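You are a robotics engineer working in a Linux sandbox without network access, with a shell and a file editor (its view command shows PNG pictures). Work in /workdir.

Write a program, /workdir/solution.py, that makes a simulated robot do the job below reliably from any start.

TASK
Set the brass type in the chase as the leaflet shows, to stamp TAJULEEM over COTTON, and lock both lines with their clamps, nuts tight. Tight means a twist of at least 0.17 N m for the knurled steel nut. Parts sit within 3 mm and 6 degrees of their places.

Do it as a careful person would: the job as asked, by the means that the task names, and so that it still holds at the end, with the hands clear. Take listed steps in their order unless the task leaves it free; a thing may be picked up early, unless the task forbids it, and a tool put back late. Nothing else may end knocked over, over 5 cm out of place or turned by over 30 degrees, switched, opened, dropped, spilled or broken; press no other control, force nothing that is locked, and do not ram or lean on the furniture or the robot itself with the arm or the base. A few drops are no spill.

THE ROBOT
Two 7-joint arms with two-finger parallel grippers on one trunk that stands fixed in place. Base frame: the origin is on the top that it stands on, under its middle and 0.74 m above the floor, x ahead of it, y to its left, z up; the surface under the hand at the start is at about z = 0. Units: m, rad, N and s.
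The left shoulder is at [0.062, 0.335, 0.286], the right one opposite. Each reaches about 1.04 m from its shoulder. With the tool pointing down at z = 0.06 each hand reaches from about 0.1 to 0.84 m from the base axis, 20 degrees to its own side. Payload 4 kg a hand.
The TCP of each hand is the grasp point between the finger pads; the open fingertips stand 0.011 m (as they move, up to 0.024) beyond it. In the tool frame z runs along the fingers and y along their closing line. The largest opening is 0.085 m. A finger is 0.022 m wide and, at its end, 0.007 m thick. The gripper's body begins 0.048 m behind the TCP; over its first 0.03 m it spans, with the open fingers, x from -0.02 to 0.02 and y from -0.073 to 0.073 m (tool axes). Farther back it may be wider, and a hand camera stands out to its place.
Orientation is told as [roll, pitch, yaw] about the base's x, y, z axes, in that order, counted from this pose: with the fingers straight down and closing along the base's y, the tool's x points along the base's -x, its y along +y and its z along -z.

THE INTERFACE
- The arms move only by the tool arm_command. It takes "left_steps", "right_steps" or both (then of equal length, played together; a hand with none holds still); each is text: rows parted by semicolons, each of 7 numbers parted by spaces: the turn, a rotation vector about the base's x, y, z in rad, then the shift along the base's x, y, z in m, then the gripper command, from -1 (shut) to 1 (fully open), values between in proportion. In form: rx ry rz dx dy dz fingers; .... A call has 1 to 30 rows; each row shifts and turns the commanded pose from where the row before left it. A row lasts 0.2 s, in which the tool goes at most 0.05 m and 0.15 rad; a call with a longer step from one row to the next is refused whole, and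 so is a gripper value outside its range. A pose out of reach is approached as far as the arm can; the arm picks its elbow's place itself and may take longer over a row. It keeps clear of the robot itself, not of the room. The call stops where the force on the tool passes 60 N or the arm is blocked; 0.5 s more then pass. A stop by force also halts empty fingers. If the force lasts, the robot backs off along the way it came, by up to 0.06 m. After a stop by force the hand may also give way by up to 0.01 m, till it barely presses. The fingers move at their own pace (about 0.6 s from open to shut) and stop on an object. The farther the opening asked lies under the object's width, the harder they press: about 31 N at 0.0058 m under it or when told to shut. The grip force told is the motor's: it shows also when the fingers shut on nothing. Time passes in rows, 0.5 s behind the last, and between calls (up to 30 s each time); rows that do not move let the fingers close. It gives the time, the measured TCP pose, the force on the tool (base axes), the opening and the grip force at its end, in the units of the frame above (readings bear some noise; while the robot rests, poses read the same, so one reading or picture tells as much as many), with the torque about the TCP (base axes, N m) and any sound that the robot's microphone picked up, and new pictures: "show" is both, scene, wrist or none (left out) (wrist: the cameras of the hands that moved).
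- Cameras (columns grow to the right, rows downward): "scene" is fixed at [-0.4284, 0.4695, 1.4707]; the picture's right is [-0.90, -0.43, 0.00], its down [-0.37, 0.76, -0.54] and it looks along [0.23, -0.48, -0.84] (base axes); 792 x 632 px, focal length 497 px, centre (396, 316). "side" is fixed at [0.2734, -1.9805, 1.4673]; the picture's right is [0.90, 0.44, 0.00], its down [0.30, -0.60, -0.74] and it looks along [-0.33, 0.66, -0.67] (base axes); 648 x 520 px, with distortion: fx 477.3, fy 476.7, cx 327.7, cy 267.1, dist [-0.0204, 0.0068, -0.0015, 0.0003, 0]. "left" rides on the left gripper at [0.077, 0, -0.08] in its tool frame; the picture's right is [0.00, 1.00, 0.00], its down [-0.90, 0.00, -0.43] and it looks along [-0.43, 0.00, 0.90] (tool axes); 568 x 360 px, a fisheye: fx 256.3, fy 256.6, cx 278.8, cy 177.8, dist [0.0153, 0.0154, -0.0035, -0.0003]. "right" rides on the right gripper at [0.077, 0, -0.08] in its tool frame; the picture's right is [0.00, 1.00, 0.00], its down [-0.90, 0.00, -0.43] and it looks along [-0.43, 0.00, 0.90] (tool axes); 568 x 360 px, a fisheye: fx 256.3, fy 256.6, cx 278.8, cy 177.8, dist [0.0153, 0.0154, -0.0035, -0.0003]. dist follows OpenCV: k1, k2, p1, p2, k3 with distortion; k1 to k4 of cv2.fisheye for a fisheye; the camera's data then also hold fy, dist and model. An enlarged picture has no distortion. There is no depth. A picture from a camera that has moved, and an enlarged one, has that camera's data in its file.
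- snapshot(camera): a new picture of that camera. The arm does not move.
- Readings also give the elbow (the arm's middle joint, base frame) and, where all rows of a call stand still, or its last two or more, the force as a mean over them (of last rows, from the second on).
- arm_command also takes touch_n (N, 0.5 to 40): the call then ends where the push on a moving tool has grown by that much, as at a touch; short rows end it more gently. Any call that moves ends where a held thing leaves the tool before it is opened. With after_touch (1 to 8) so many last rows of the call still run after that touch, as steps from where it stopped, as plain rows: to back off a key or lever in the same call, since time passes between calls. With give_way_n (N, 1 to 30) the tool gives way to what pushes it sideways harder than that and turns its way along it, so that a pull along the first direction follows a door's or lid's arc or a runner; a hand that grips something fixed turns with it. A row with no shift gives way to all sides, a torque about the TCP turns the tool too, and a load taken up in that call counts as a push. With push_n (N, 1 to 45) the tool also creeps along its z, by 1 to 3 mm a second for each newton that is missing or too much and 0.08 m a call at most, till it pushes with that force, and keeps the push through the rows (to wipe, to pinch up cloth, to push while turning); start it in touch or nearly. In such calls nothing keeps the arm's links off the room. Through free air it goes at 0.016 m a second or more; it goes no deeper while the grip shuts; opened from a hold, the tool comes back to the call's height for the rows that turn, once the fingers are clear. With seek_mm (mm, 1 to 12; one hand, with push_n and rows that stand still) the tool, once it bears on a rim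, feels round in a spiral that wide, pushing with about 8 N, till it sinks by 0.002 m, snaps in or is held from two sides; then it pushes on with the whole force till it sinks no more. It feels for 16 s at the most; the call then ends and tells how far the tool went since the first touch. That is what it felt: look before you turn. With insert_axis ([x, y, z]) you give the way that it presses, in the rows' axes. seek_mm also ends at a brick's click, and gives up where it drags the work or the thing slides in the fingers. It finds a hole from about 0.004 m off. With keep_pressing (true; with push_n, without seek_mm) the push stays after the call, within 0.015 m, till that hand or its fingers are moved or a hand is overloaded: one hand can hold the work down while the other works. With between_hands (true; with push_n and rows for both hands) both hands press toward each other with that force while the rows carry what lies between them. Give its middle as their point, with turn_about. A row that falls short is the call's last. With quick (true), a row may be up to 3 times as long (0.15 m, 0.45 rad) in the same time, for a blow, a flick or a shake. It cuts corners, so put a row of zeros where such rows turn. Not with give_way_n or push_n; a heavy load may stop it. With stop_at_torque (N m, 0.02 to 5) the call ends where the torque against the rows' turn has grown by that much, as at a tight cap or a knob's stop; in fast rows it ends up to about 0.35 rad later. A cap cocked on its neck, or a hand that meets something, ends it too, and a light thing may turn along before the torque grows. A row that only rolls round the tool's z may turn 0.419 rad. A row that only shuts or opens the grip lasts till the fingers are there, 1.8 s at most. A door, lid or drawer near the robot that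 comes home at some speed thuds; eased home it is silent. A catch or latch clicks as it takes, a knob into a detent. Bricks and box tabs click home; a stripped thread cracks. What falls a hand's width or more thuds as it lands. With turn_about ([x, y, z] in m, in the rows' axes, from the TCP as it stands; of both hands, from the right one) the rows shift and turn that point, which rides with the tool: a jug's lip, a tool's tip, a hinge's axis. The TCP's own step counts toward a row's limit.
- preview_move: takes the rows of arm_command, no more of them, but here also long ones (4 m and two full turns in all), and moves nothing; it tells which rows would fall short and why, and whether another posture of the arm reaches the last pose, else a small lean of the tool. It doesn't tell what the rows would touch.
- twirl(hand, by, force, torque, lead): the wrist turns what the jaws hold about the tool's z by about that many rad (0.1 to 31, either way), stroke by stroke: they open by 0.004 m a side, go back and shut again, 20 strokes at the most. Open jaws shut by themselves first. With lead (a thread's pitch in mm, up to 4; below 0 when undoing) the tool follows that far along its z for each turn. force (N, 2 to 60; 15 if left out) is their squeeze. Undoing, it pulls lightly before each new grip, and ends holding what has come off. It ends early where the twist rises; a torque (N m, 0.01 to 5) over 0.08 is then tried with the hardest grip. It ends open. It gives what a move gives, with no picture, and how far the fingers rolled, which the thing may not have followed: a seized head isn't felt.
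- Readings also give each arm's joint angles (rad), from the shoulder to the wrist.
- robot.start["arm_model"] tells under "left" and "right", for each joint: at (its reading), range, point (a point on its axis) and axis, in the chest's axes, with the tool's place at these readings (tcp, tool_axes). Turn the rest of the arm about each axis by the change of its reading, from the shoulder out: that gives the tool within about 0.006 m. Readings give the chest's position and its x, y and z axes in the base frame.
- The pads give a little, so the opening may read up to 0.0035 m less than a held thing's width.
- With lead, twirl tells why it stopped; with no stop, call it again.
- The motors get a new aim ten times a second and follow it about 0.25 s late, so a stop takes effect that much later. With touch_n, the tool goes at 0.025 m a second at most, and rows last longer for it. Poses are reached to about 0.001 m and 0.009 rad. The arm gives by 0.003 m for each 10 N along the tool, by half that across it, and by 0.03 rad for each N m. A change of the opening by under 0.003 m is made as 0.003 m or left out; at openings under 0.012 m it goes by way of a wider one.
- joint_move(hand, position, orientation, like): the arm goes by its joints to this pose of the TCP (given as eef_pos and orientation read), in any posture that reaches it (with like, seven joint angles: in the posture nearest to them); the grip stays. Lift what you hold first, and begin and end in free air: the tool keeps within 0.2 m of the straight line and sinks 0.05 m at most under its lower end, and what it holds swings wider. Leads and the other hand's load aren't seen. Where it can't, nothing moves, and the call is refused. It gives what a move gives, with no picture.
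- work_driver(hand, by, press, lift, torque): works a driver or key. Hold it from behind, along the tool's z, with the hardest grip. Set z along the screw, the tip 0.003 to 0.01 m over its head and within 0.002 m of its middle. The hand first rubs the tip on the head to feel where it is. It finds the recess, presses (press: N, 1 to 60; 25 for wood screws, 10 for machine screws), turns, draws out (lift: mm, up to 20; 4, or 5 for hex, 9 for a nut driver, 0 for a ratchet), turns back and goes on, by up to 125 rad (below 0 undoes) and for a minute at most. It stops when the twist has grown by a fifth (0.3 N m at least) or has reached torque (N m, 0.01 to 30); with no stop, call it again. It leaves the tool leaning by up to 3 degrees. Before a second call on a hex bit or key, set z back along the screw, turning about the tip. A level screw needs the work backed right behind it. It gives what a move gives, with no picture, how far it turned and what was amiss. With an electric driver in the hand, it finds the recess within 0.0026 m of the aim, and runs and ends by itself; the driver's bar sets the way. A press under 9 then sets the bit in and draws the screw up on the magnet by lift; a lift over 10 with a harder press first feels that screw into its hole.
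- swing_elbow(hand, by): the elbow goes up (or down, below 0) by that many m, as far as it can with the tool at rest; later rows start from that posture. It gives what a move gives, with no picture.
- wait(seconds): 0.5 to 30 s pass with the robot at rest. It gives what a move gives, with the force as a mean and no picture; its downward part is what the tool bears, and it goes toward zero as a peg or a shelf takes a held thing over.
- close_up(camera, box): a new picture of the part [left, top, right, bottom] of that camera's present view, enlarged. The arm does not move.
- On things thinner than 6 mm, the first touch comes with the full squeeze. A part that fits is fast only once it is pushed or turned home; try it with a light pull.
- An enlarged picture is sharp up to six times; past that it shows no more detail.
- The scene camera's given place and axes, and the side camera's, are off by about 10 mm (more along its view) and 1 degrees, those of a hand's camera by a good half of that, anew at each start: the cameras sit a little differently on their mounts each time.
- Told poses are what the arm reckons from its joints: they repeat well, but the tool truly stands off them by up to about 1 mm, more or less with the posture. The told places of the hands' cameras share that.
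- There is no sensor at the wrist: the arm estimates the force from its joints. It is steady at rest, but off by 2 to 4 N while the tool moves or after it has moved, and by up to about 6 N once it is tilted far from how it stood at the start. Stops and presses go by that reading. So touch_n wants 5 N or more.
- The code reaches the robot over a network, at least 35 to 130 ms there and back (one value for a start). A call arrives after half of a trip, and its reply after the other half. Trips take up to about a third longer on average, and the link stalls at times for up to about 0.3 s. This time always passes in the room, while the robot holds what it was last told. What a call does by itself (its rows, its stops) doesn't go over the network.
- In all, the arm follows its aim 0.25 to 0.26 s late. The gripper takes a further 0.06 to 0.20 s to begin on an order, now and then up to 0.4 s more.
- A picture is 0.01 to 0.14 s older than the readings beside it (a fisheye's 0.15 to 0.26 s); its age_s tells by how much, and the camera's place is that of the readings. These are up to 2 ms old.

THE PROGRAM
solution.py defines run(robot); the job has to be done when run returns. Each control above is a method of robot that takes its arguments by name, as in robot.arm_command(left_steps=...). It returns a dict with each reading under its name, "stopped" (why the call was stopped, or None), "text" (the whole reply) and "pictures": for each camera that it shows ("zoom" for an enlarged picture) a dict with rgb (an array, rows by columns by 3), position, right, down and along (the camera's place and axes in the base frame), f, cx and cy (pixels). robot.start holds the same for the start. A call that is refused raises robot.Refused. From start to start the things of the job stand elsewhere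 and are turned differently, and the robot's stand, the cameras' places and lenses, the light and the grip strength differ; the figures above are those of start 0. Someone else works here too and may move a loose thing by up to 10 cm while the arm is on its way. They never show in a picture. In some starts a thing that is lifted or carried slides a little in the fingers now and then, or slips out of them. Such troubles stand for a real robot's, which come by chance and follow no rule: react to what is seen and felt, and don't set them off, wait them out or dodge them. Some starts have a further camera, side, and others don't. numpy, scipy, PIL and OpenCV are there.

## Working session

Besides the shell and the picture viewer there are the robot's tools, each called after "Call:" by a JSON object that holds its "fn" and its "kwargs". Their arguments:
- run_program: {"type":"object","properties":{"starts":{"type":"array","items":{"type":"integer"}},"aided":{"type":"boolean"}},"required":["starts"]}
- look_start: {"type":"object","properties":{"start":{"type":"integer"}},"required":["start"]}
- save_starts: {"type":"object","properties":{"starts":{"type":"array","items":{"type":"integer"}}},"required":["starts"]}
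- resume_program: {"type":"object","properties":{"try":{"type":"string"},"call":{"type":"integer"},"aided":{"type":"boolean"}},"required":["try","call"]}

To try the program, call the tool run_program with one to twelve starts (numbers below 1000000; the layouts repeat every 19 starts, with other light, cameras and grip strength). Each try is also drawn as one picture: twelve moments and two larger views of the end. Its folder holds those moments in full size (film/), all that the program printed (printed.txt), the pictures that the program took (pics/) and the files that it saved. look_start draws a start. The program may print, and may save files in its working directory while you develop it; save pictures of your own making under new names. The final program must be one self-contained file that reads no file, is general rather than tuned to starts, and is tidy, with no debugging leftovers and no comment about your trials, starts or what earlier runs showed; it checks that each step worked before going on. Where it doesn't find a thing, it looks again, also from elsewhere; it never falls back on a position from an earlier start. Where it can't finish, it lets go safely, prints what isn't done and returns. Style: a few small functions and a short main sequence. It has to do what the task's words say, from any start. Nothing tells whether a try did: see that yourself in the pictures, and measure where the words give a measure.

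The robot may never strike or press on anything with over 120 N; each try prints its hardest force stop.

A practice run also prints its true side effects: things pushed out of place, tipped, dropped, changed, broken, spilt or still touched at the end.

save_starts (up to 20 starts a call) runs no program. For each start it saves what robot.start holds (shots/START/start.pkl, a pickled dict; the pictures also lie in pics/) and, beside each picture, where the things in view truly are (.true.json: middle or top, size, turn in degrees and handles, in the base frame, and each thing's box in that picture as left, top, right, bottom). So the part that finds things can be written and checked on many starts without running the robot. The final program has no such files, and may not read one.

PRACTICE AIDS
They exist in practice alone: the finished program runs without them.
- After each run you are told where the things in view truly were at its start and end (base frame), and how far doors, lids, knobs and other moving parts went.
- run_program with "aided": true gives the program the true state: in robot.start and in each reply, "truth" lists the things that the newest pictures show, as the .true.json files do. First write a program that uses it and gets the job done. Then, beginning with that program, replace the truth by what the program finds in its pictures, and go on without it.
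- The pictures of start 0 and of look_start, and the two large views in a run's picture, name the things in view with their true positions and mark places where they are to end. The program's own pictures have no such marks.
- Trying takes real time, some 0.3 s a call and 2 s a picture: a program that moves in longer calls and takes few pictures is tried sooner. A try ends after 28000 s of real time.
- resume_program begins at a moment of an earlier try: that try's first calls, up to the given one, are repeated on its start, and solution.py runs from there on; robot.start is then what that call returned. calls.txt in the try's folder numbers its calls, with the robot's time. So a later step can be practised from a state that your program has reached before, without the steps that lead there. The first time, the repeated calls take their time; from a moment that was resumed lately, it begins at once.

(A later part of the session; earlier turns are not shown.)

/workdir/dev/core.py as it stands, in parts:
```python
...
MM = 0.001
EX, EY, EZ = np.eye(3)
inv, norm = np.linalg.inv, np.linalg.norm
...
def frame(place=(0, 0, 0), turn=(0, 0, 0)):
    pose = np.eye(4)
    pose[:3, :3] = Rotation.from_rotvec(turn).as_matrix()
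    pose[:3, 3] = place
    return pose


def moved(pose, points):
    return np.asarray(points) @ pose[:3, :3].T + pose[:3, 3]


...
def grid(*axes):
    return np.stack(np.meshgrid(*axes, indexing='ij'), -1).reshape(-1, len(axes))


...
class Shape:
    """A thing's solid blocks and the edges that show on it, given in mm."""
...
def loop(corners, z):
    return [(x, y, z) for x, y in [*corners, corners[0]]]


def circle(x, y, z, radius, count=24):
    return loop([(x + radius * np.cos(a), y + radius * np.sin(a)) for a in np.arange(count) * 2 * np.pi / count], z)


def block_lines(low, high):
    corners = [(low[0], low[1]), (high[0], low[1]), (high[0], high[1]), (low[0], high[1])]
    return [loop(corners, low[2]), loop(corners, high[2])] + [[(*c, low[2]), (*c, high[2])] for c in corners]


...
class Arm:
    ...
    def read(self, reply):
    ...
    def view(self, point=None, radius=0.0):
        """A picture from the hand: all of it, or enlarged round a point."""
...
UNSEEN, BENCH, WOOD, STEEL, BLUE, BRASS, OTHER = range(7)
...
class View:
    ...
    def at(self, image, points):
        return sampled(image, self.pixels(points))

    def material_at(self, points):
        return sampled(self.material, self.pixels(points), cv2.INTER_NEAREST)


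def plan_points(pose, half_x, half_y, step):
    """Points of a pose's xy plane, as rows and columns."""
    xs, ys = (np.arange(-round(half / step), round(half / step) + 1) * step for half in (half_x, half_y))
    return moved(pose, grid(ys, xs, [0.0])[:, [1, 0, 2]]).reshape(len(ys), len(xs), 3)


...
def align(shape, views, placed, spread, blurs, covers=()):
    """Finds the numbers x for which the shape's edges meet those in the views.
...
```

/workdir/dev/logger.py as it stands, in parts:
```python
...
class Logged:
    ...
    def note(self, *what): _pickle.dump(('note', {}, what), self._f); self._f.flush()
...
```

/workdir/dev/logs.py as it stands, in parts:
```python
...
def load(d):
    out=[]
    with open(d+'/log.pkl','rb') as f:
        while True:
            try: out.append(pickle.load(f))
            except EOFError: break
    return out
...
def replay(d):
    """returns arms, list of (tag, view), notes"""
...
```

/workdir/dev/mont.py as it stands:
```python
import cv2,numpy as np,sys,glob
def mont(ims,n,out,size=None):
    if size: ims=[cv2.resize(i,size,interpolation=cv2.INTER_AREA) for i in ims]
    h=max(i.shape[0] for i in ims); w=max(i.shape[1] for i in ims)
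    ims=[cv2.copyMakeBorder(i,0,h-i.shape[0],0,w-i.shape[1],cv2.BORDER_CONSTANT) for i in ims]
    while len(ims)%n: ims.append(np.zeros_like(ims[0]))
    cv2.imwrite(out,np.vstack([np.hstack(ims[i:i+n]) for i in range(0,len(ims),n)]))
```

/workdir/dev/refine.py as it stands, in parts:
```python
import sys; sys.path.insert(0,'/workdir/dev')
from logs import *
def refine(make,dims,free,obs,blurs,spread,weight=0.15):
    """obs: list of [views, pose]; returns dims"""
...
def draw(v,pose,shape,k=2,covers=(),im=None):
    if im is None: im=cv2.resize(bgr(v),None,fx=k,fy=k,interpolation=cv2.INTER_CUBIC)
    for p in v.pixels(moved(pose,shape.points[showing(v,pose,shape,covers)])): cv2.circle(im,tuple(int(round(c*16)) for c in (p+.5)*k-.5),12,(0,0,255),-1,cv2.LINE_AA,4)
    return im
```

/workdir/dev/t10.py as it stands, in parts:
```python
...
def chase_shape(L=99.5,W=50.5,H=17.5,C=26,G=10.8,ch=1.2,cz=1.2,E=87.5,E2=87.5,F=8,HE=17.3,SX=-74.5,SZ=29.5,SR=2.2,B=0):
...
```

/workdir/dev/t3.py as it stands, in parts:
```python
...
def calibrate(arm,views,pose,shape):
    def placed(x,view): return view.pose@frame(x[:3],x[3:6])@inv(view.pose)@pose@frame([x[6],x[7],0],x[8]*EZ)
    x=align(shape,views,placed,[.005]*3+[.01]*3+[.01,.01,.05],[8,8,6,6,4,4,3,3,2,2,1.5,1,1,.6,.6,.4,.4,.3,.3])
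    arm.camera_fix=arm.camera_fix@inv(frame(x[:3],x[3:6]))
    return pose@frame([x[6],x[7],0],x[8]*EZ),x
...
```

View /workdir/m1.png

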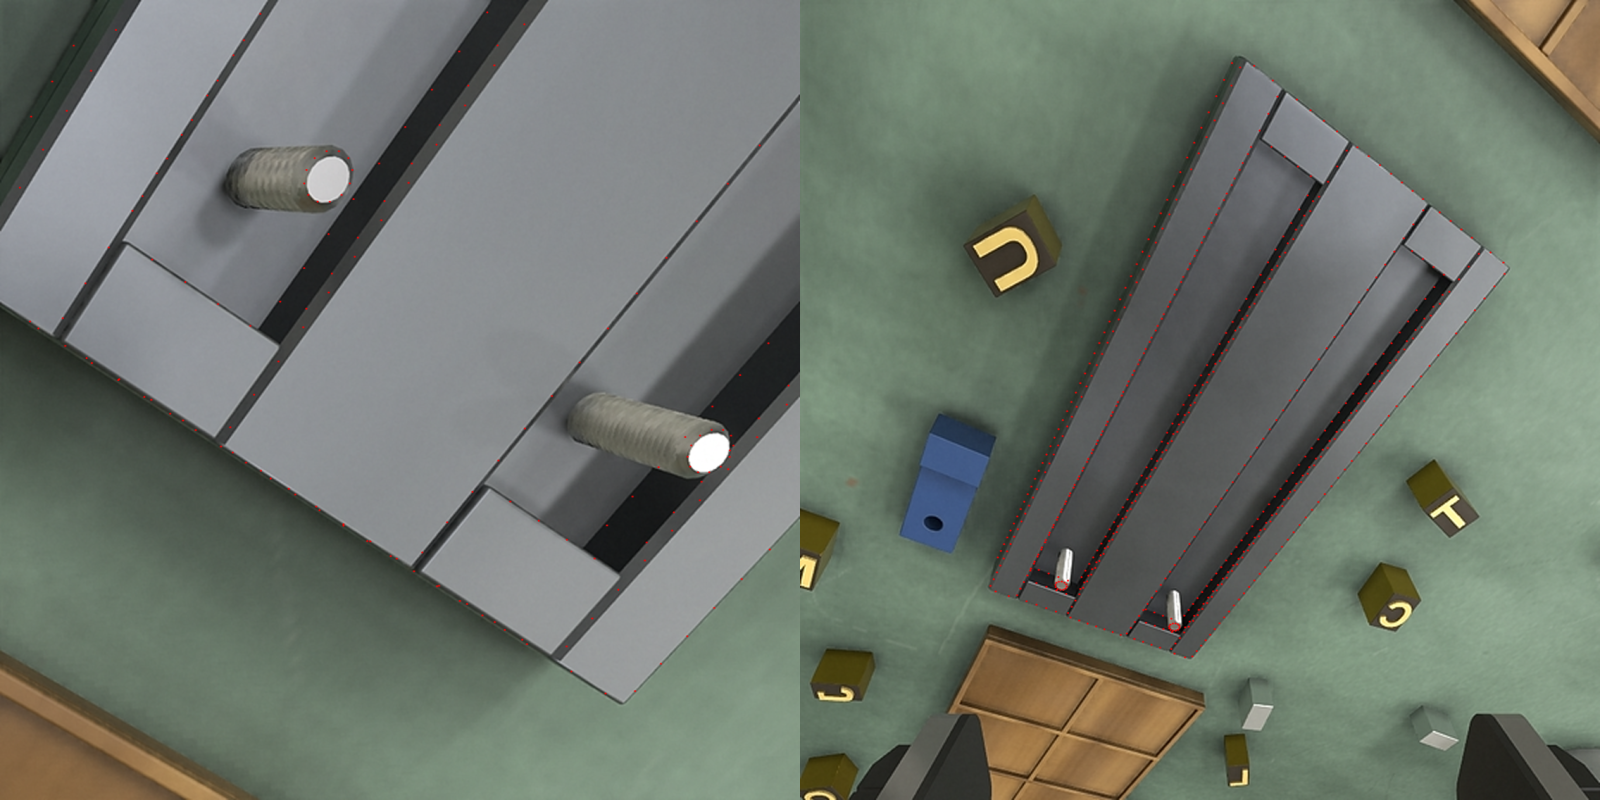

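```bash
cd /workdir && cat > dev/t11.py <<'EOF'
import sys; sys.path.insert(0,'dev')
from refine import *
from t3 import calibrate
from t10 import chase_shape
from scipy.signal import find_peaks
S=chase_shape(L=99.2,W=49.3,H=17.9,G=11,ch=.7,E=87.5,E2=87.5,F=8.3,HE=17.5,SX=-74.1,SZ=29.4,SR=2.35)
for d in sys.argv[1:]:
    arms,V,n=replay(d)
    for h,a in arms.items():
        vs=[v for t,v in V if t=='calib' and v.arm is a]
        pose,x=calibrate(a,vs,n[0][1],S)
        for v in [v for t,v in V if t=='close' and v.arm is a and (np.abs(moved(inv(pose),v.note[2])[:2])<[.1,.05]).all()]:
            x=align(S,[v],lambda x,v:pose@frame(x[:3],x[3:]),np.array([.001]*3+[.003]*3),[1,.6,.4,.3]); P=pose@frame(x[:3],x[3:])
            im=v.picture['rgb'].astype('f4').mean(-1); print(d,'eye',(moved(inv(P),v.pose[:3,3])*1000).round())
            for x0,x1 in((-98,-89),(-66,-58)):
              ys=np.arange(-55,55,.05); pts=grid(np.arange(x0,x1,.5),ys,[17.9])*MM
              pr=np.log(v.at(im,moved(P,pts)).reshape(-1,len(ys)).mean(0)+10); g=np.abs(np.gradient(cv2.GaussianBlur(pr[None],(0,0),1)[0]))
              k=find_peaks(g,prominence=.004)[0]; print('  y',ys[k].round(1))
            for y0 in (-31,21,-3):
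              xs=np.arange(-104,-80,.05); pts=grid(xs,np.arange(y0,y0+8,.5),[17.9])*MM
              pr=np.log(v.at(im,moved(P,pts)).reshape(len(xs),-1).mean(1)+10); g=np.abs(np.gradient(cv2.GaussianBlur(pr[None],(0,0),1)[0]))
              k=find_peaks(g,prominence=.004)[0]; print('  x',xs[k].round(1),end='')
            print()
EOF
python3 dev/t11.py runs/006_start3 runs/007_start{0,6}
```

```text
runs/006_start3 eye [-92.  -2. 184.]
  y [-54.9 -54.6 -54.2 -53.9 -53.5 -53.1 -52.7 -52.3 -52.  -50.3 -50.  -49.7
 -49.2 -48.9 -38.2 -38.  -37.7 -37.4 -37.2 -36.9 -16.1 -15.8 -15.  -14.2
  14.1  14.3  14.7  15.   15.4  36.5  37.2  38.2  38.5  48.7  49.1  49.7
  49.9  50.3  50.5]
  y [-34.2 -33.8 -33.4 -33.  -32.7 -32.3 -31.9 -31.5 -31.1 -30.8 -30.4 -30.
 -29.6 -29.2 -28.9 -28.5 -15.5 -15.2 -15.  -14.4 -14.2 -13.9  14.1  14.3
  14.9  15.1  15.4  20.7  21.6  22.4  23.3  24.2  25.   25.9  26.8  27.7
  28.5  29.4  30.3  31.2  32.   32.9  33.8]
  x [-100.1  -99.   -98.7  -88.   -87.6  -87.4  -87.1]  x [-102.9 -100.2  -99.5  -99.   -87.6  -87.4]  x [-103.1 -100.1  -99.2  -98.9]
runs/006_start3 eye [-100.   74.  167.]
  y [-49.5 -49.2 -48.9 -38.7 -38.3 -38.  -37.1 -36.8 -36.4 -16.1 -15.7 -15.3
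 -14.8 -14.3 -14.   13.6  13.9  14.2  14.5  15.1  15.4  15.7  36.1  36.5
  36.9  37.2  37.5  37.7  38.   38.3  45.8  46.1  46.5  46.8  47.2  47.5
  47.9  48.2  48.5  48.9  49.3  49.6  50.   50.3  50.7  51.   51.4  51.7]
  y [-42.1 -41.5 -40.9 -40.3 -39.7 -39.2 -38.6 -38.2 -38.  -37.4 -36.8 -36.4
 -36.1 -35.8 -35.1 -34.5 -33.9 -33.3 -30.5 -30.2 -28.9 -23.3 -14.7 -14.2
 -13.9  13.7  14.   15.4  15.7  15.9  18.5  18.8  19.2  20.5  26.   30.8
  31.6  32.5  33.4  34.2  35.1  36.   37.2  37.4  37.8  38.   38.3  38.6
  39.5  40.3  41.2  42.1  43.   43.8]
  x [-100.5  -99.8  -99.5  -99.1  -87.7]  x [-100.4 -100.   -99.7  -99.5  -99.1  -87.7  -87.5  -87.2]  x [-100.7  -99.8  -99.3  -99. ]
runs/007_start0 eye [-84.  -4. 183.]
  y [-49.9 -49.7 -49.2 -48.8 -48.5 -48.2 -38.5 -38.2 -38.  -37.2 -36.8 -36.3
 -16.1 -15.8 -15.2 -14.9 -14.2 -13.9  14.1  14.4  15.   15.4  16.   36.2
  36.5  36.8  37.5  38.2  44.1  45.   46.   46.7  47.7  48.6  49.1  49.5
  49.9  50.2  51.2  52.   53.   53.8  54.2  54.6  54.8]
  y [-54.8 -53.9 -53.  -52.1 -51.3 -50.4 -50.  -49.8 -49.5 -49.2 -48.7 -47.8
 -46.9 -46.  -45.2 -44.3 -43.4 -38.5 -38.2 -38.  -36.8 -35.5 -35.2 -15.5
 -15.2 -15.  -14.4 -14.1 -13.8  14.2  14.4  14.9  15.1  15.4  30.6  31.
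  31.4  31.8  32.1  32.5  32.9  33.3  33.6  34.   34.4  34.7  35.1  35.5
  35.9  36.3]
  x [-102.   -99.4  -99.   -87.6  -87.3]  x [-102.2 -100.9  -99.5  -99.   -98.6  -88.1  -87.7  -87.3]  x [-102.5  -99.2  -98.9]
runs/007_start0 eye [-22.  39. 164.]
  y [-52.3 -49.9 -49.6 -49.2 -38.3 -38.  -37.2 -36.8 -36.4 -16.1 -15.7 -15.3
 -15.  -14.3 -14.   13.9  14.1  14.6  15.2  36.2  36.6  37.   37.8  43.9
  44.4  44.9  45.4  45.6  45.8  46.1  46.3  46.6]
  y [-54.6 -49.6 -49.1 -38.5 -38.2 -38.  -36.6 -36.4 -36.1 -35.9 -35.4 -34.1
 -33.8 -32.8 -32.6 -32.3 -31.9 -25.2 -15.2 -14.9 -14.5 -14.2  13.6  13.9
  14.1  15.   15.3  16.3  16.5  23.8  27.8  28.   28.3  28.5  28.7  29.
  29.2  29.4  29.7  29.9  30.1  30.4  30.6  30.9  31.1  31.3]
  x [-99.5 -99.2 -99.  -88.  -87.4 -86.3 -85.9 -85.  -84.6 -83.8 -83.5 -82.9
 -80.7 -80.3]  x [-99.3 -99.  -88.3 -88.  -87.5 -87.1 -84.3 -83.8 -83.5 -83.  -81.2 -80.8]  x [-99.4 -99.2 -98.9]
runs/007_start6 eye [-93.  -5. 177.]
  y [-53.7 -53.4 -53.1 -52.8 -52.5 -52.2 -51.9 -51.6 -51.3 -51.1 -50.8 -50.5
 -50.2 -49.9 -49.6 -49.1 -48.7 -38.2 -37.2 -36.6 -15.7 -15.3 -14.9 -14.2
  14.1  14.8  15.5  16.   34.3  34.6  34.9  35.2  35.5  35.8  36.5  37.1
  37.6  37.8  38.1  38.5  38.8  39.1  39.4]
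  y [-35.  -34.7 -34.4 -34.1 -33.8 -33.5 -33.2 -32.9 -32.6 -32.3 -32.  -31.8
 -31.5 -31.2 -30.9 -30.6 -15.2 -14.5 -14.2  14.1  14.4  14.7  15.   29.2
  30.3  31.5  32.8  34.   34.6  35.1  36.3  36.6  37.6  38.1  38.6  39.9
  41.1  42.2  43.5  44.7  45.9  47.1]
  x [-100.8  -99.4  -99.   -87.6  -87.4]  x [-103.1 -100.8  -99.8  -99.4  -99.   -88.1  -87.6  -87.3  -80.2]  x [-103.2 -101.   -99.2]
runs/007_start6 eye [-16.   2. 159.]
  y [-49.8 -49.1 -38.2 -37.2 -36.6 -15.7 -15.2 -14.8 -14.2  14.1  14.8  15.5
  16.1  36.2  36.9  37.7  38.9  39.2  39.5  39.7  40.   40.3  40.6  40.9
  41.2  41.5]
  y [-42.6 -42.3 -42.1 -41.8 -41.5 -41.2 -40.9 -40.6 -40.3 -40.  -39.7 -39.5
 -39.2 -38.9 -38.6 -38.2 -36.6 -36.4 -36.1 -35.5 -34.5 -15.2 -14.2  -9.4
  -4.9  14.1  15.1  16.3  21.8  22.4  23.2  23.9  24.7  25.4  26.1  26.8
  27.5  28.3  29.   29.7  30.5  31.2  31.9  32.6]
  x [-99.2 -98.9 -87.9 -87.3 -82.9 -81.7 -81.4]  x [-101.2  -99.4  -99.   -88.1  -87.5  -84.6  -83.   -81.8]  x [-99.2]
```

```bash
cd /workdir && cat > dev/data.py <<'EOF'
import sys; sys.path.insert(0,'/workdir/dev')
from refine import *
from t3 import calibrate
from t10 import chase_shape
CS=chase_shape(L=99.2,W=49.3,H=18,C=26.15,G=10.9,ch=1.1,cz=1.2,E=87.5,E2=87.5,F=8.2,HE=17.7,SX=-74.1,SZ=29.5,SR=2.35)
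RUNS=sorted(glob.glob('/workdir/runs/006_*')+glob.glob('/workdir/runs/007_*'))
def get(d):
    arms,V,n=replay(d); f=d+'/cal.pkl'
    if not os.path.exists(f):
        c={}
        for h,a in arms.items():
            pose,x=calibrate(a,[v for t,v in V if t=='calib' and v.arm is a],n[0][1],CS); c[h]=(a.camera_fix,pose)
        pickle.dump(c,open(f,'wb'))
    for h,(fix,pose) in pickle.load(open(f,'rb')).items(): arms[h].camera_fix=fix; arms[h].chase=pose
    groups={}
    for t,v in V:
        if t in('close','side'): groups.setdefault(tuple(v.note[2]),[]).append(v)
    return arms,V,n,list(groups.values())
EOF
cat > dev/t12.py <<'EOF'
import sys; sys.path.insert(0,'dev')
from data import *
Wd=dict(T=14,A=16,J=11,U=16,L=12,E=13,M=20,C=15,O=17,N=16)
def box(w,d,h,b=0): return Shape([[[-w/2,-d/2,0],[w/2,d/2,h]]],block_lines((-w/2,-d/2,b),(w/2,d/2,h)),1.47)
obs={}
for d in RUNS:
    arms,V,n,G=get(d)
    for g in G:
        t=g[0].note[3]
        if t and t['tilt']<1 and len(g)==2 and ('brass' in t['name'] or 'spacer' in t['name']) and t['centre'][2]<.015:
            for v in g: del v.light,v.material,v.red,v.truth
            obs.setdefault(t['name'],[]).append([g,frame([*t['centre'][:2],0],np.radians(t['yaw'])*EZ)])
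    del V,G
out={}
for name,o in obs.items():
    k=name[6].upper(); print(name,len(o),end=' ')
    dims=dict(w=Wd[k] if 'brass' in name else 11,d=21,h=22 if 'brass' in name else 19)
    dims=refine(box,dims,list(dims),o,[1,.6,.5,.4,.3,.3,.25,.25,.2,.2],[.001,.001,.0005,.005,.005,.02])
    if 'brass' in name:
        ims=[]
        for z in (0,.5,1,1.5):
          both=[]
          for j in (0,1):
            acc=[]
            for g,P,x in o:
                v=g[j]; pts=plan_points(P@frame(x[:3],x[3:])@frame([0,0,(dims['h']+z)*MM]),.011,.011,.1*MM)
                im=v.at(v.picture['rgb'].astype('f4')[...,1],pts); lo,hi=np.percentile(im[25:-25,60:-60],[10,95]); acc.append((im-lo)/(hi-lo))
            both.append(np.array(acc))
          ims.append((np.abs(np.clip(both[0],0,1)-np.clip(both[1],0,1))[:,25:-25,60:-60].mean(),np.median(both[0],0)))
        print('   z err',[round(float(i[0]),3) for i in ims]); out[k]=ims[2][1]
pickle.dump(out,open('dev/glyphs.pkl','wb'))
mont([np.uint8(np.clip(i,0,1)*255)[::-1] for i in out.values()],5,'m1.png')
EOF
time python3 dev/t12.py | sed 's/np.float64//g' | grep -v sd
```

```text
brass e letter 12 {'w': (12.87), 'd': (20.74), 'h': (22.71)} rms 0.066
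   z err [0.216, 0.165, 0.119, 0.087]
blank spacer 6 {'w': (10.96), 'd': (20.64), 'h': (20.06)} rms 0.065
brass o letter 11 {'w': (16.92), 'd': (20.74), 'h': (22.73)} rms 0.073
   z err [0.188, 0.146, 0.111, 0.095]
brass l letter 7 {'w': (12.18), 'd': (20.7), 'h': (23.08)} rms 0.069
   z err [0.137, 0.105, 0.077, 0.061]
brass c letter 4 {'w': (14.4), 'd': (20.84), 'h': (22.87)} rms 0.058
   z err [0.185, 0.164, 0.149, 0.14]
brass a letter 6 {'w': (16.3), 'd': (20.77), 'h': (22.73)} rms 0.062
   z err [0.174, 0.131, 0.095, 0.077]
brass t letter 16 {'w': (13.68), 'd': (20.72), 'h': (23.12)} rms 0.066
   z err [0.165, 0.13, 0.098, 0.085]
brass m letter 7 {'w': (18.83), 'd': (20.89), 'h': (22.79)} rms 0.073
   z err [0.209, 0.18, 0.158, 0.142]
brass j letter 6 {'w': (10.95), 'd': (20.76), 'h': (22.87)} rms 0.068
   z err [0.195, 0.162, 0.131, 0.116]
brass n letter 7 {'w': (15.41), 'd': (20.83), 'h': (22.78)} rms 0.068
   z err [0.186, 0.147, 0.112, 0.094]
brass u letter 6 {'w': (15.24), 'd': (20.71), 'h': (22.6)} rms 0.059
   z err [0.131, 0.099, 0.073, 0.065]
real	0m24.353s
user	0m21.881s
sys	0m2.628s
```

View /workdir/m1.png

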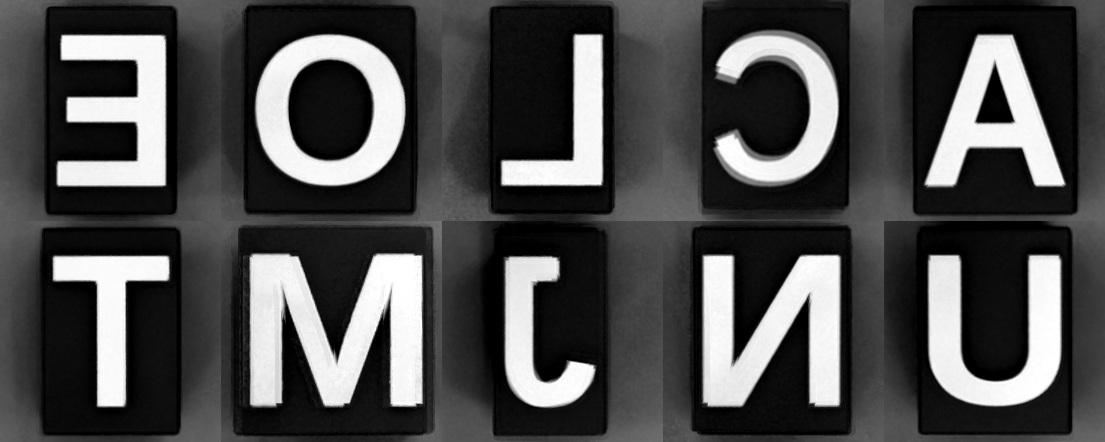

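```bash
cd /workdir && cat > dev/t13.py <<'EOF'
import sys; sys.path.insert(0,'dev')
from data import *
Wd=dict(T=13.8,A=16.3,J=11,U=15.4,L=12.3,E=13,M=19.6,C=14.6,O=17,N=15.6)
def polys(im,eps=1.2):
    big=cv2.resize(cv2.GaussianBlur(im.astype('f4'),(0,0),.6),None,fx=4,fy=4,interpolation=cv2.INTER_LINEAR); m=np.uint8(big>.5); m[:80]=0; m[-80:]=0
    n,lab,st,_=cv2.connectedComponentsWithStats(m); ok=[i for i in range(1,n) if st[i,0]>5 and st[i,0]+st[i,2]<m.shape[1]-5]; m=np.uint8(lab==max(ok,key=lambda i:st[i,4]))
    cs=[c for c in cv2.findContours(m,cv2.RETR_LIST,cv2.CHAIN_APPROX_NONE)[0] if cv2.contourArea(c)>2000]
    ps=[((cv2.approxPolyDP(c,eps*4,True)[:,0]+.5)/4-.5-110)*.1 for c in cs]; a=np.vstack(ps)
    return [p-(a.min(0)+a.max(0))/2 for p in ps]
def make(ps):
    def f(w,d,h,gh,gx,gy): return Shape([[[-w/2,-d/2,0],[w/2,d/2,h]]],block_lines((-w/2,-d/2,0),(w/2,d/2,h))+[loop(list(p+[gx,gy]),gh) for p in ps],1.0137)
    return f
obs={}
for d in RUNS:
    arms,V,n,G=get(d)
    for g in G:
        t=g[0].note[3]
        if t and t['tilt']<1 and len(g)==2 and 'brass' in t['name'] and t['centre'][2]<.015:
            for v in g: del v.light,v.material,v.red,v.truth
            obs.setdefault(t['name'][6].upper(),[]).append([g,frame([*t['centre'][:2],0],np.radians(t['yaw'])*EZ)])
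    del V,G
GL=pickle.load(open('dev/glyphs.pkl','rb')); out={}; res={}
for k,o in obs.items():
    dims=dict(w=Wd[k],d=20.8,h=23,gh=24.6,gx=0,gy=0); im=GL[k]; print(k,end=' ')
    for it in range(2):
        sys.stdout=open(os.devnull,'w') if it==0 else sys.__stdout__
        dims=refine(make(polys(im)),dims,list(dims)[:4*it+0] or ['gh'],o,[1.5,1,.6,.4,.3,.25,.2] if it==0 else [.2]*6,[.001,.001,.0005,.005,.005,.02])
        acc=[]
        for g,P,x in o:
            v=g[0]; im=v.at(v.picture['rgb'].astype('f4')[...,1],plan_points(P@frame(x[:3],x[3:])@frame([0,0,dims['gh']*MM]),.011,.011,.1*MM))
            lo,hi=np.percentile(im[25:-25,60:-60],[10,95]); acc.append((im-lo)/(hi-lo))
        im=np.median(acc,0)
    X=np.array([x for g,P,x in o]); print('    mean',(X.mean(0)*1000).round(1),'sd',(X.std(0)*1000).round(1))
    out[k]=im; res[k]=dims
pickle.dump(out,open('dev/glyphs2.pkl','wb'))
ims=[]
for k,i in out.items():
    im=cv2.cvtColor(cv2.resize(np.uint8(np.clip(i,0,1)*200),None,fx=1.4,fy=1.4),8); ps=polys(i,1.6); print(k,[len(p) for p in ps],np.ptp(np.vstack(ps),axis=0).round(1),end='; ')
    for p in ps: cv2.polylines(im,[np.int32((p*10+110.5)*1.4)],True,(0,0,255))
    ims.append(im[::-1])
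mont(ims,5,'m1.png')
EOF
time python3 dev/t13.py | sed 's/np.float64//g' | grep -v '^  sd'
```

```text
E {'w': (12.96), 'd': (20.7), 'h': (22.78), 'gh': (24.26)} rms 0.066
    mean [ 0.   0.   0.3 -0.3 -0.1  2.2] sd [0.5 0.8 0.3 1.3 1.8 5.6]
O {'w': (16.97), 'd': (20.72), 'h': (22.9), 'gh': (24.48)} rms 0.069
    mean [-0.5 -0.1  0.3  0.  -0.8 -1.3] sd [0.7 0.7 0.5 1.1 1.1 5.7]
L {'w': (12.2), 'd': (20.68), 'h': (23.17), 'gh': (24.7)} rms 0.07
    mean [ 0.1 -0.   0.2 -0.7 -0.2 -1.2] sd [0.7 0.7 0.3 0.7 1.5 3.6]
C {'w': (14.5), 'd': (20.78), 'h': (22.99), 'gh': (24.44)} rms 0.074
    mean [ 0.1  0.6  0.2  0.3  0.7 -1. ] sd [0.9 0.5 0.3 1.2 1.6 3.3]
A {'w': (16.31), 'd': (20.78), 'h': (22.67), 'gh': (24.27)} rms 0.066
    mean [ 0.2  0.2  0.2  0.5 -0.1  0.6] sd [0.5 0.7 0.2 0.6 2.2 4.7]
T {'w': (13.7), 'd': (20.7), 'h': (23.1), 'gh': (24.51)} rms 0.071
    mean [ 0.  -0.   0.2  0.   1.1  1.2] sd [0.6 0.6 0.4 1.1 1.5 3.3]
M {'w': (19.2), 'd': (20.79), 'h': (22.84), 'gh': (24.51)} rms 0.078
    mean [ 0.1 -0.   0.3 -1.2  0.6  0.1] sd [0.5 0.6 0.7 0.7 1.6 4.8]
J {'w': (11.12), 'd': (20.66), 'h': (23.06), 'gh': (24.59)} rms 0.071
    mean [ 0.  -0.1  0.3  0.8  0.7  4. ] sd [0.9 0.7 0.4 0.7 2.  3.2]
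N {'w': (15.69), 'd': (20.75), 'h': (22.8), 'gh': (24.35)} rms 0.074
    mean [-0.2 -0.3  0.2 -0.2  0.4 -3.4] sd [0.6 0.7 0.2 1.2 0.9 3.5]
U {'w': (15.3), 'd': (20.7), 'h': (22.58), 'gh': (24.09)} rms 0.065
    mean [-0.1 -0.   0.2  1.   0.8  1.5] sd [0.6 0.6 0.3 0.4 0.9 4. ]
E [14] [10.7 14.9]; O [16, 20] [14.8 14.9]; L [7] [10.  14.9]; C [35] [12.2 14.9]; A [5, 9] [13.8 15. ]; T [13] [11.6 15. ]; M [15] [17. 15.]; J [23] [ 8.9 14.9]; N [11] [13.6 15. ]; U [21] [13.1 15. ]; 
real	0m20.106s
user	0m18.063s
sys	0m2.242s
```

View /workdir/m1.png

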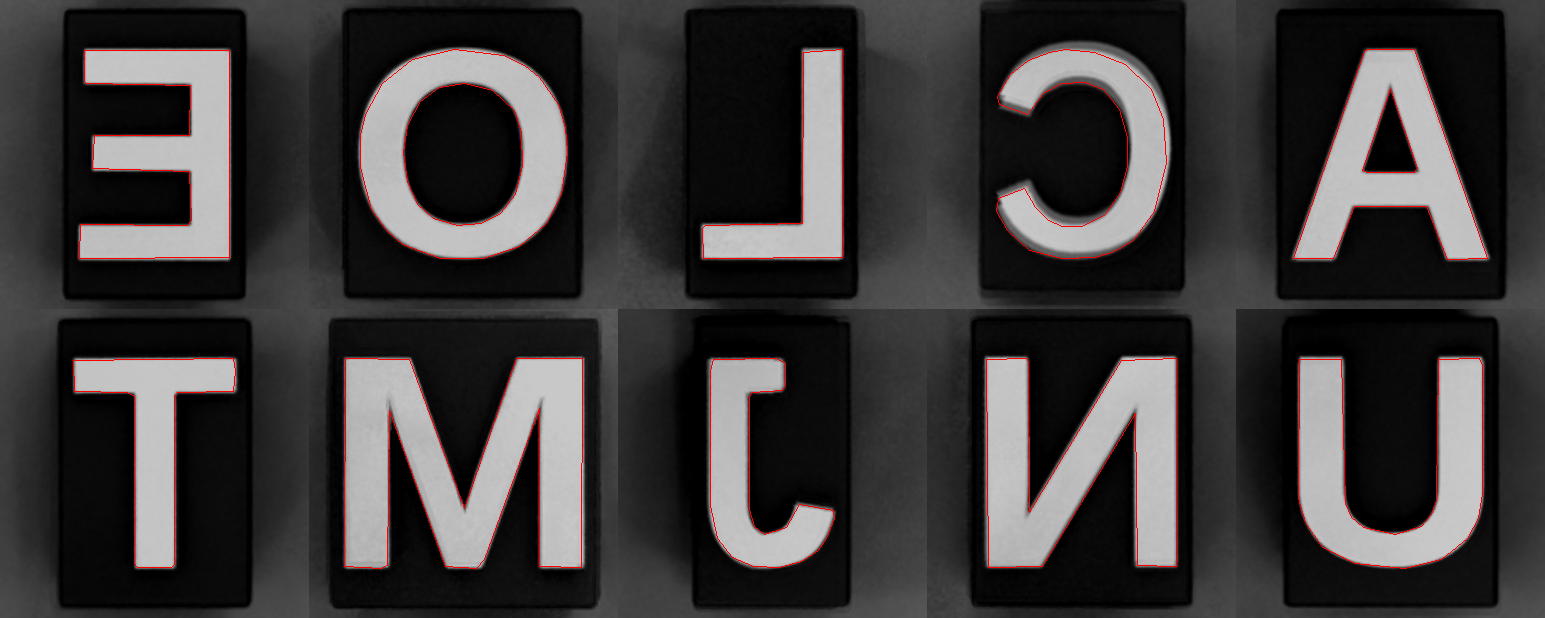

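```bash
cd /workdir && cat > dev/t14.py <<'EOF'
import sys; sys.path.insert(0,'dev')
from data import *
exec(open('dev/t13.py').read().split('def make')[0].split('from data import *')[1])
for k,i in pickle.load(open('dev/glyphs2.pkl','rb')).items():
    print(k,'|'.join(' '.join(f'{round(x*10)},{round(y*10)}' for x,y in p) for p in polys(i,2.2)))
ims=[]
for d in RUNS[1:5]:
    arms,V,n,G=get(d)
    for g in G:
        t=g[0].note[3]
        if t and 'clamp' in t['name']: print({k:t[k] for k in t if k not in('box','name')}); ims.append(bgr(g[1]))
mont(ims,4,'m1.png',(400,400))
EOF
python3 dev/t14.py
```

```text
E -54,-74 -53,-50 24,-51 26,-48 25,-12 -44,-10 -43,13 25,13 26,49 -49,51 -50,74 53,74 54,-74
O -4,-51 12,-50 26,-42 37,-29 42,-8 41,16 36,31 21,46 0,50 -17,47 -31,38 -40,21 -43,2 -40,-19 -33,-36 -22,-46|-17,-74 -44,-64 -66,-39 -74,-9 -70,29 -58,51 -36,67 -6,75 28,71 54,55 68,35 74,1 70,-28 59,-49 40,-66 14,-75
L -50,-75 -48,-51 21,-50 22,73 50,75 50,-74
C 10,-73 -14,-74 -37,-68 -53,-54 -61,-40 -60,-30 -41,-23 -24,-46 -14,-50 1,-50 17,-42 28,-26 33,-8 33,13 27,33 16,47 2,52 -14,51 -28,44 -39,29 -58,36 -60,42 -51,58 -38,68 -23,74 9,73 31,65 50,47 59,26 61,-5 52,-40 37,-60
A 17,-13 19,-10 -1,47 -20,-11|-69,-74 -19,73 17,75 69,-74 40,-75 26,-37 -26,-37 -41,-74
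T -12,-75 -14,48 -19,51 -56,51 -57,74 57,75 57,51 15,49 15,-72 13,-75
M -85,-74 -85,75 -38,74 0,-32 38,75 85,75 84,-74 54,-74 54,39 15,-69 9,-75 -13,-74 -53,38 -54,-73
J 21,-70 5,-74 -14,-74 -28,-67 -39,-54 -44,-30 -42,74 3,74 10,72 8,52 -14,50 -16,48 -16,-33 -12,-45 -5,-51 10,-46 20,-30 44,-34 39,-54
N -66,-75 -68,74 -38,73 -37,-35 29,74 68,75 68,-74 40,-73 38,36 -28,-74
U -48,-60 -61,-43 -66,-25 -65,74 -35,74 -33,-29 -28,-39 -19,-46 3,-51 22,-45 33,-27 34,74 64,75 66,-23 63,-39 55,-54 36,-69 10,-75 -25,-72
{'centre': [0.197, -0.238, 0.01], 'size': [0.056, 0.021, 0.02], 'yaw': -21.0, 'tilt': 0, 'foot_top_z': [0.0, 0.02]}
{'centre': [0.432, 0.259, 0.01], 'size': [0.056, 0.021, 0.02], 'yaw': 167.0, 'tilt': 0, 'foot_top_z': [0.0, 0.02]}
{'centre': [0.45, 0.173, 0.01], 'size': [0.056, 0.021, 0.02], 'yaw': 145.0, 'tilt': 0, 'foot_top_z': [0.0, 0.02]}
{'centre': [0.159, 0.313, 0.01], 'size': [0.056, 0.021, 0.02], 'yaw': -116.0, 'tilt': 0, 'foot_top_z': [0.0, 0.02]}
```

View /workdir/m1.png

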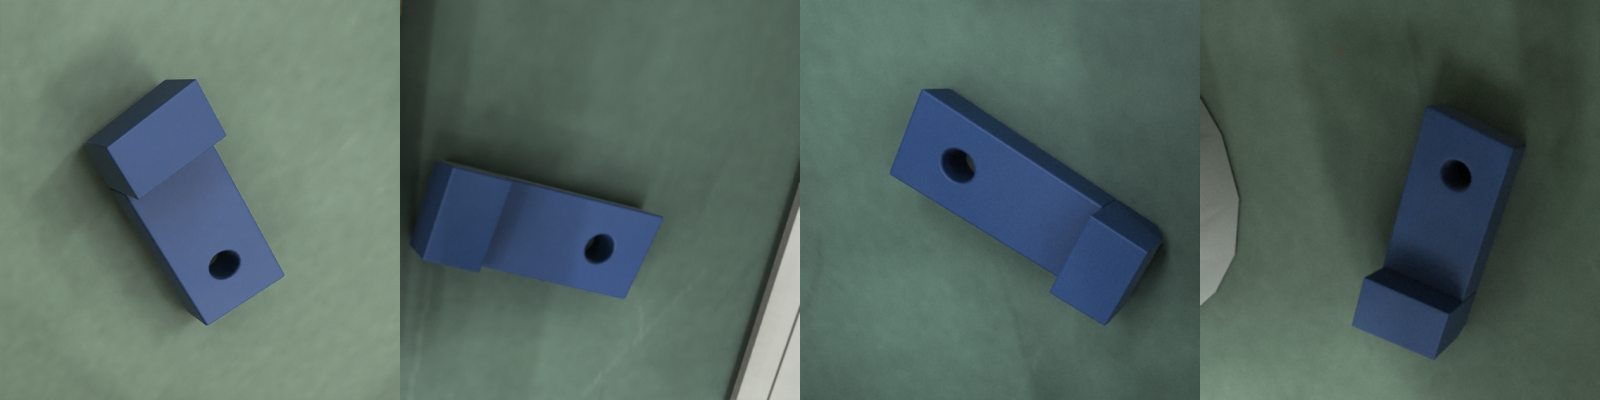

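```bash
cd /workdir && cat > dev/t15.py <<'EOF'
import sys; sys.path.insert(0,'dev')
from data import *
def clamp(L=28,xh=14,H=20,T=12,a=10.4,b=10.2,hx=-18,r=3.4,cx=3,cz=5):
    side=[(xh,T),(xh,H),(L,H),(L,cz),(L-cx,0),(xh,0)]
    lines=[[(x,y,z) for x,z in side] for y in(-a,a)]+[[(x,-a,z),(x,a,z)] for x,z in side[:5]]
    lines+=[[(xh,-b,z),(-L,-b,z),(-L,b,z),(xh,b,z)] for z in (0,T)]+[[(-L,y,0),(-L,y,T)] for y in(-b,b)]+[circle(hx,0,T,r,16)]
    return Shape([[[-L,-b,0],[xh,b,T]],[[xh,-a,0],[L-cx,a,H]],[[xh,-a,cz],[L,a,H]]],lines,1.513)
def nut(R=12,H=9,r=3.2,Rb=12):
    blocks=[[[-R*np.cos(a),-R*np.sin(a),0],[R*np.cos(a),R*np.sin(a),H]] for a in np.radians([15,30,45,60,75])]
    return Shape(blocks,[circle(0,0,H,R),circle(0,0,0,Rb),circle(0,0,H,r,12)],1.9)
oc=[];on=[]
for d in RUNS:
    arms,V,n,G=get(d)
    for g in G:
        t=g[0].note[3]
        if t and 'clamp' in t['name']: oc.append([g,frame([*t['centre'][:2],0],np.radians(t['yaw'])*EZ)])
        if g[0].note[1]=='steel' and len(g)==2:
            v=g[0]; P=plan_points(frame([*v.note[2][:2],.009]),.02,.02,.25*MM); m=v.material_at(P)!=BENCH
            if 390<m.sum()/16<520:
                c=P[m].mean(0); on.append([g,frame(c*[1,1,0])])
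    del V,G
import inspect
ims=[]
for f,o in((clamp,oc),(nut,on)):
    dims={k:p.default for k,p in inspect.signature(f).parameters.items()}; print(len(o))
    dims=refine(f,dims,list(dims),o,[1.5,1.5,1,1,1,.6,.6,.5,.4,.3,.3,.25,.25,.2,.2],[.001,.001,.0005,.005,.005,.02])
    print((np.mean([x for g,P,x in o],0)*1000).round(1))
    ims+=[draw(g[1],P@frame(x[:3],x[3:]),f(**dims),1)[100:-100,100:-100] for g,P,x in o[:4]]
mont(ims,4,'m1.png')
EOF
python3 dev/t15.py | sed 's/np.float64//g'
```

```text
7
{'L': (27.83), 'xh': (13.93), 'H': (21.05), 'T': (11.83), 'a': (10.39), 'b': (10.32), 'hx': (-16.06), 'r': (3.56), 'cx': (2.53), 'cz': (5.81)} rms 0.065
  sd [0.03 0.05 0.19 0.18 0.03 0.02 0.06 0.04 0.33 0.43]
[ 0.  -0.2  0.2  0.2  0.6 -0.1]
14
{'R': (12.01), 'H': (11.1), 'r': (3.33), 'Rb': (12.72)} rms 0.091
  sd [0.03 0.17 0.04 0.04]
[-0.  -0.1  0.   0.1 -0.1 -0. ]
```

View /workdir/m1.png

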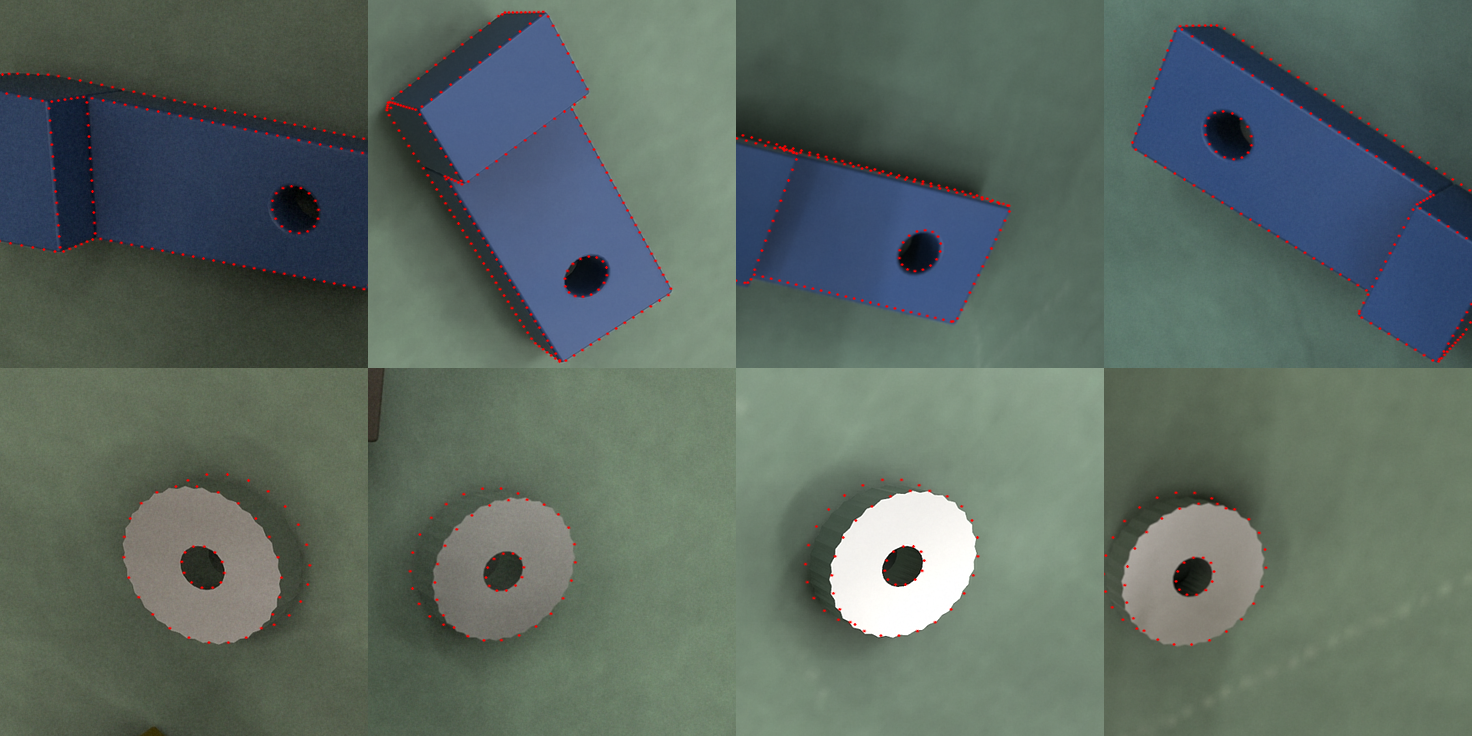

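```bash
cd /workdir && python3 -c "
import json;j=json.load(open('shots/0/pics/000_left.true.json'));print({k:(v if k!='things' else v[0]) for k,v in j.items()})"; ls runs/002_start2/pics | grep png | tr '\n' ' ' | cut -c1-900; echo; ls runs/003_start2/pics | grep -c png; python3 - <<'EOF'
import sys; sys.path.insert(0,'dev')
from mont import *
fs=sorted(glob.glob('runs/002_start2/pics/*zoom*.png'))
mont([cv2.imread(f) for f in fs],8,'m1.png',(150,150)); print(len(fs))
EOF
```

```text
{'time_s': 0.0, 'things': {'name': 'brass t letter', 'centre': [0.486, -0.287, 0.012], 'size': [0.014, 0.021, 0.023], 'yaw': 31.0, 'tilt': 0, 'foot_top_z': [0.0, 0.023], 'box': [-12, 150, -2, 162]}}
000_left.png 000_right.png 000_scene.png 000_side.png 003_right.png 004_zoom.png 005_zoom.png 006_zoom.png 007_zoom.png 008_zoom.png 011_right.png 012_zoom.png 

19
6
```

View /workdir/m1.png

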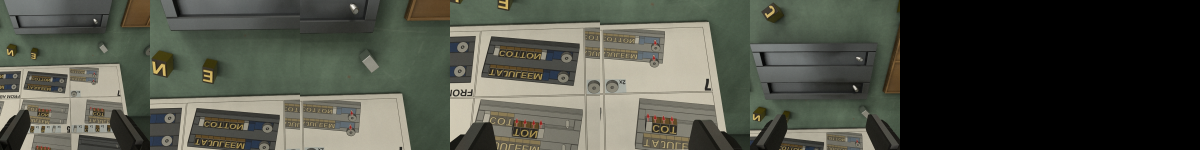

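```bash
cd /workdir && python3 - <<'EOF'
import sys; sys.path.insert(0,'dev')
from mont import *
a=cv2.imread('runs/002_start2/pics/007_zoom.png')[80:330,90:520]; b=cv2.imread('runs/002_start2/pics/005_zoom.png')[330:568,0:430]
mont([cv2.resize(i[::-1,::-1],None,fx=3,fy=3,interpolation=cv2.INTER_CUBIC) for i in (a,)],1,'m1.png')
EOF
cat > dev/t16.py <<'EOF'
import sys; sys.path.insert(0,'dev')
from data import *
Z=[]
for d in RUNS:
    arms,V,n=replay(d)
    for h,a in arms.items():
        vs=[v for t,v in V if t=='calib' and v.arm is a]; a.camera_fix,pose=pickle.load(open(d+'/cal.pkl','rb'))[h]
        x=align(CS,vs,lambda x,view: view.pose@frame(x[:3],x[3:6])@inv(view.pose)@pose@frame(x[6:9],x[9]*EZ),np.array([.005]*3+[.01]*3+[.01,.01,.01,.05]),[1,1,.6,.6,.4,.4,.3,.3,.3,.3])
        Z.append(x[8]*1000)
print(np.round(Z,1))
EOF
python3 dev/t16.py
```

```text
[ 1.4  0.4  1.4 -0.3 -0.2 -0.1 -0.5  0.4 -0.5  0.3  0.5 -1.8  0.3 -0. ]
```

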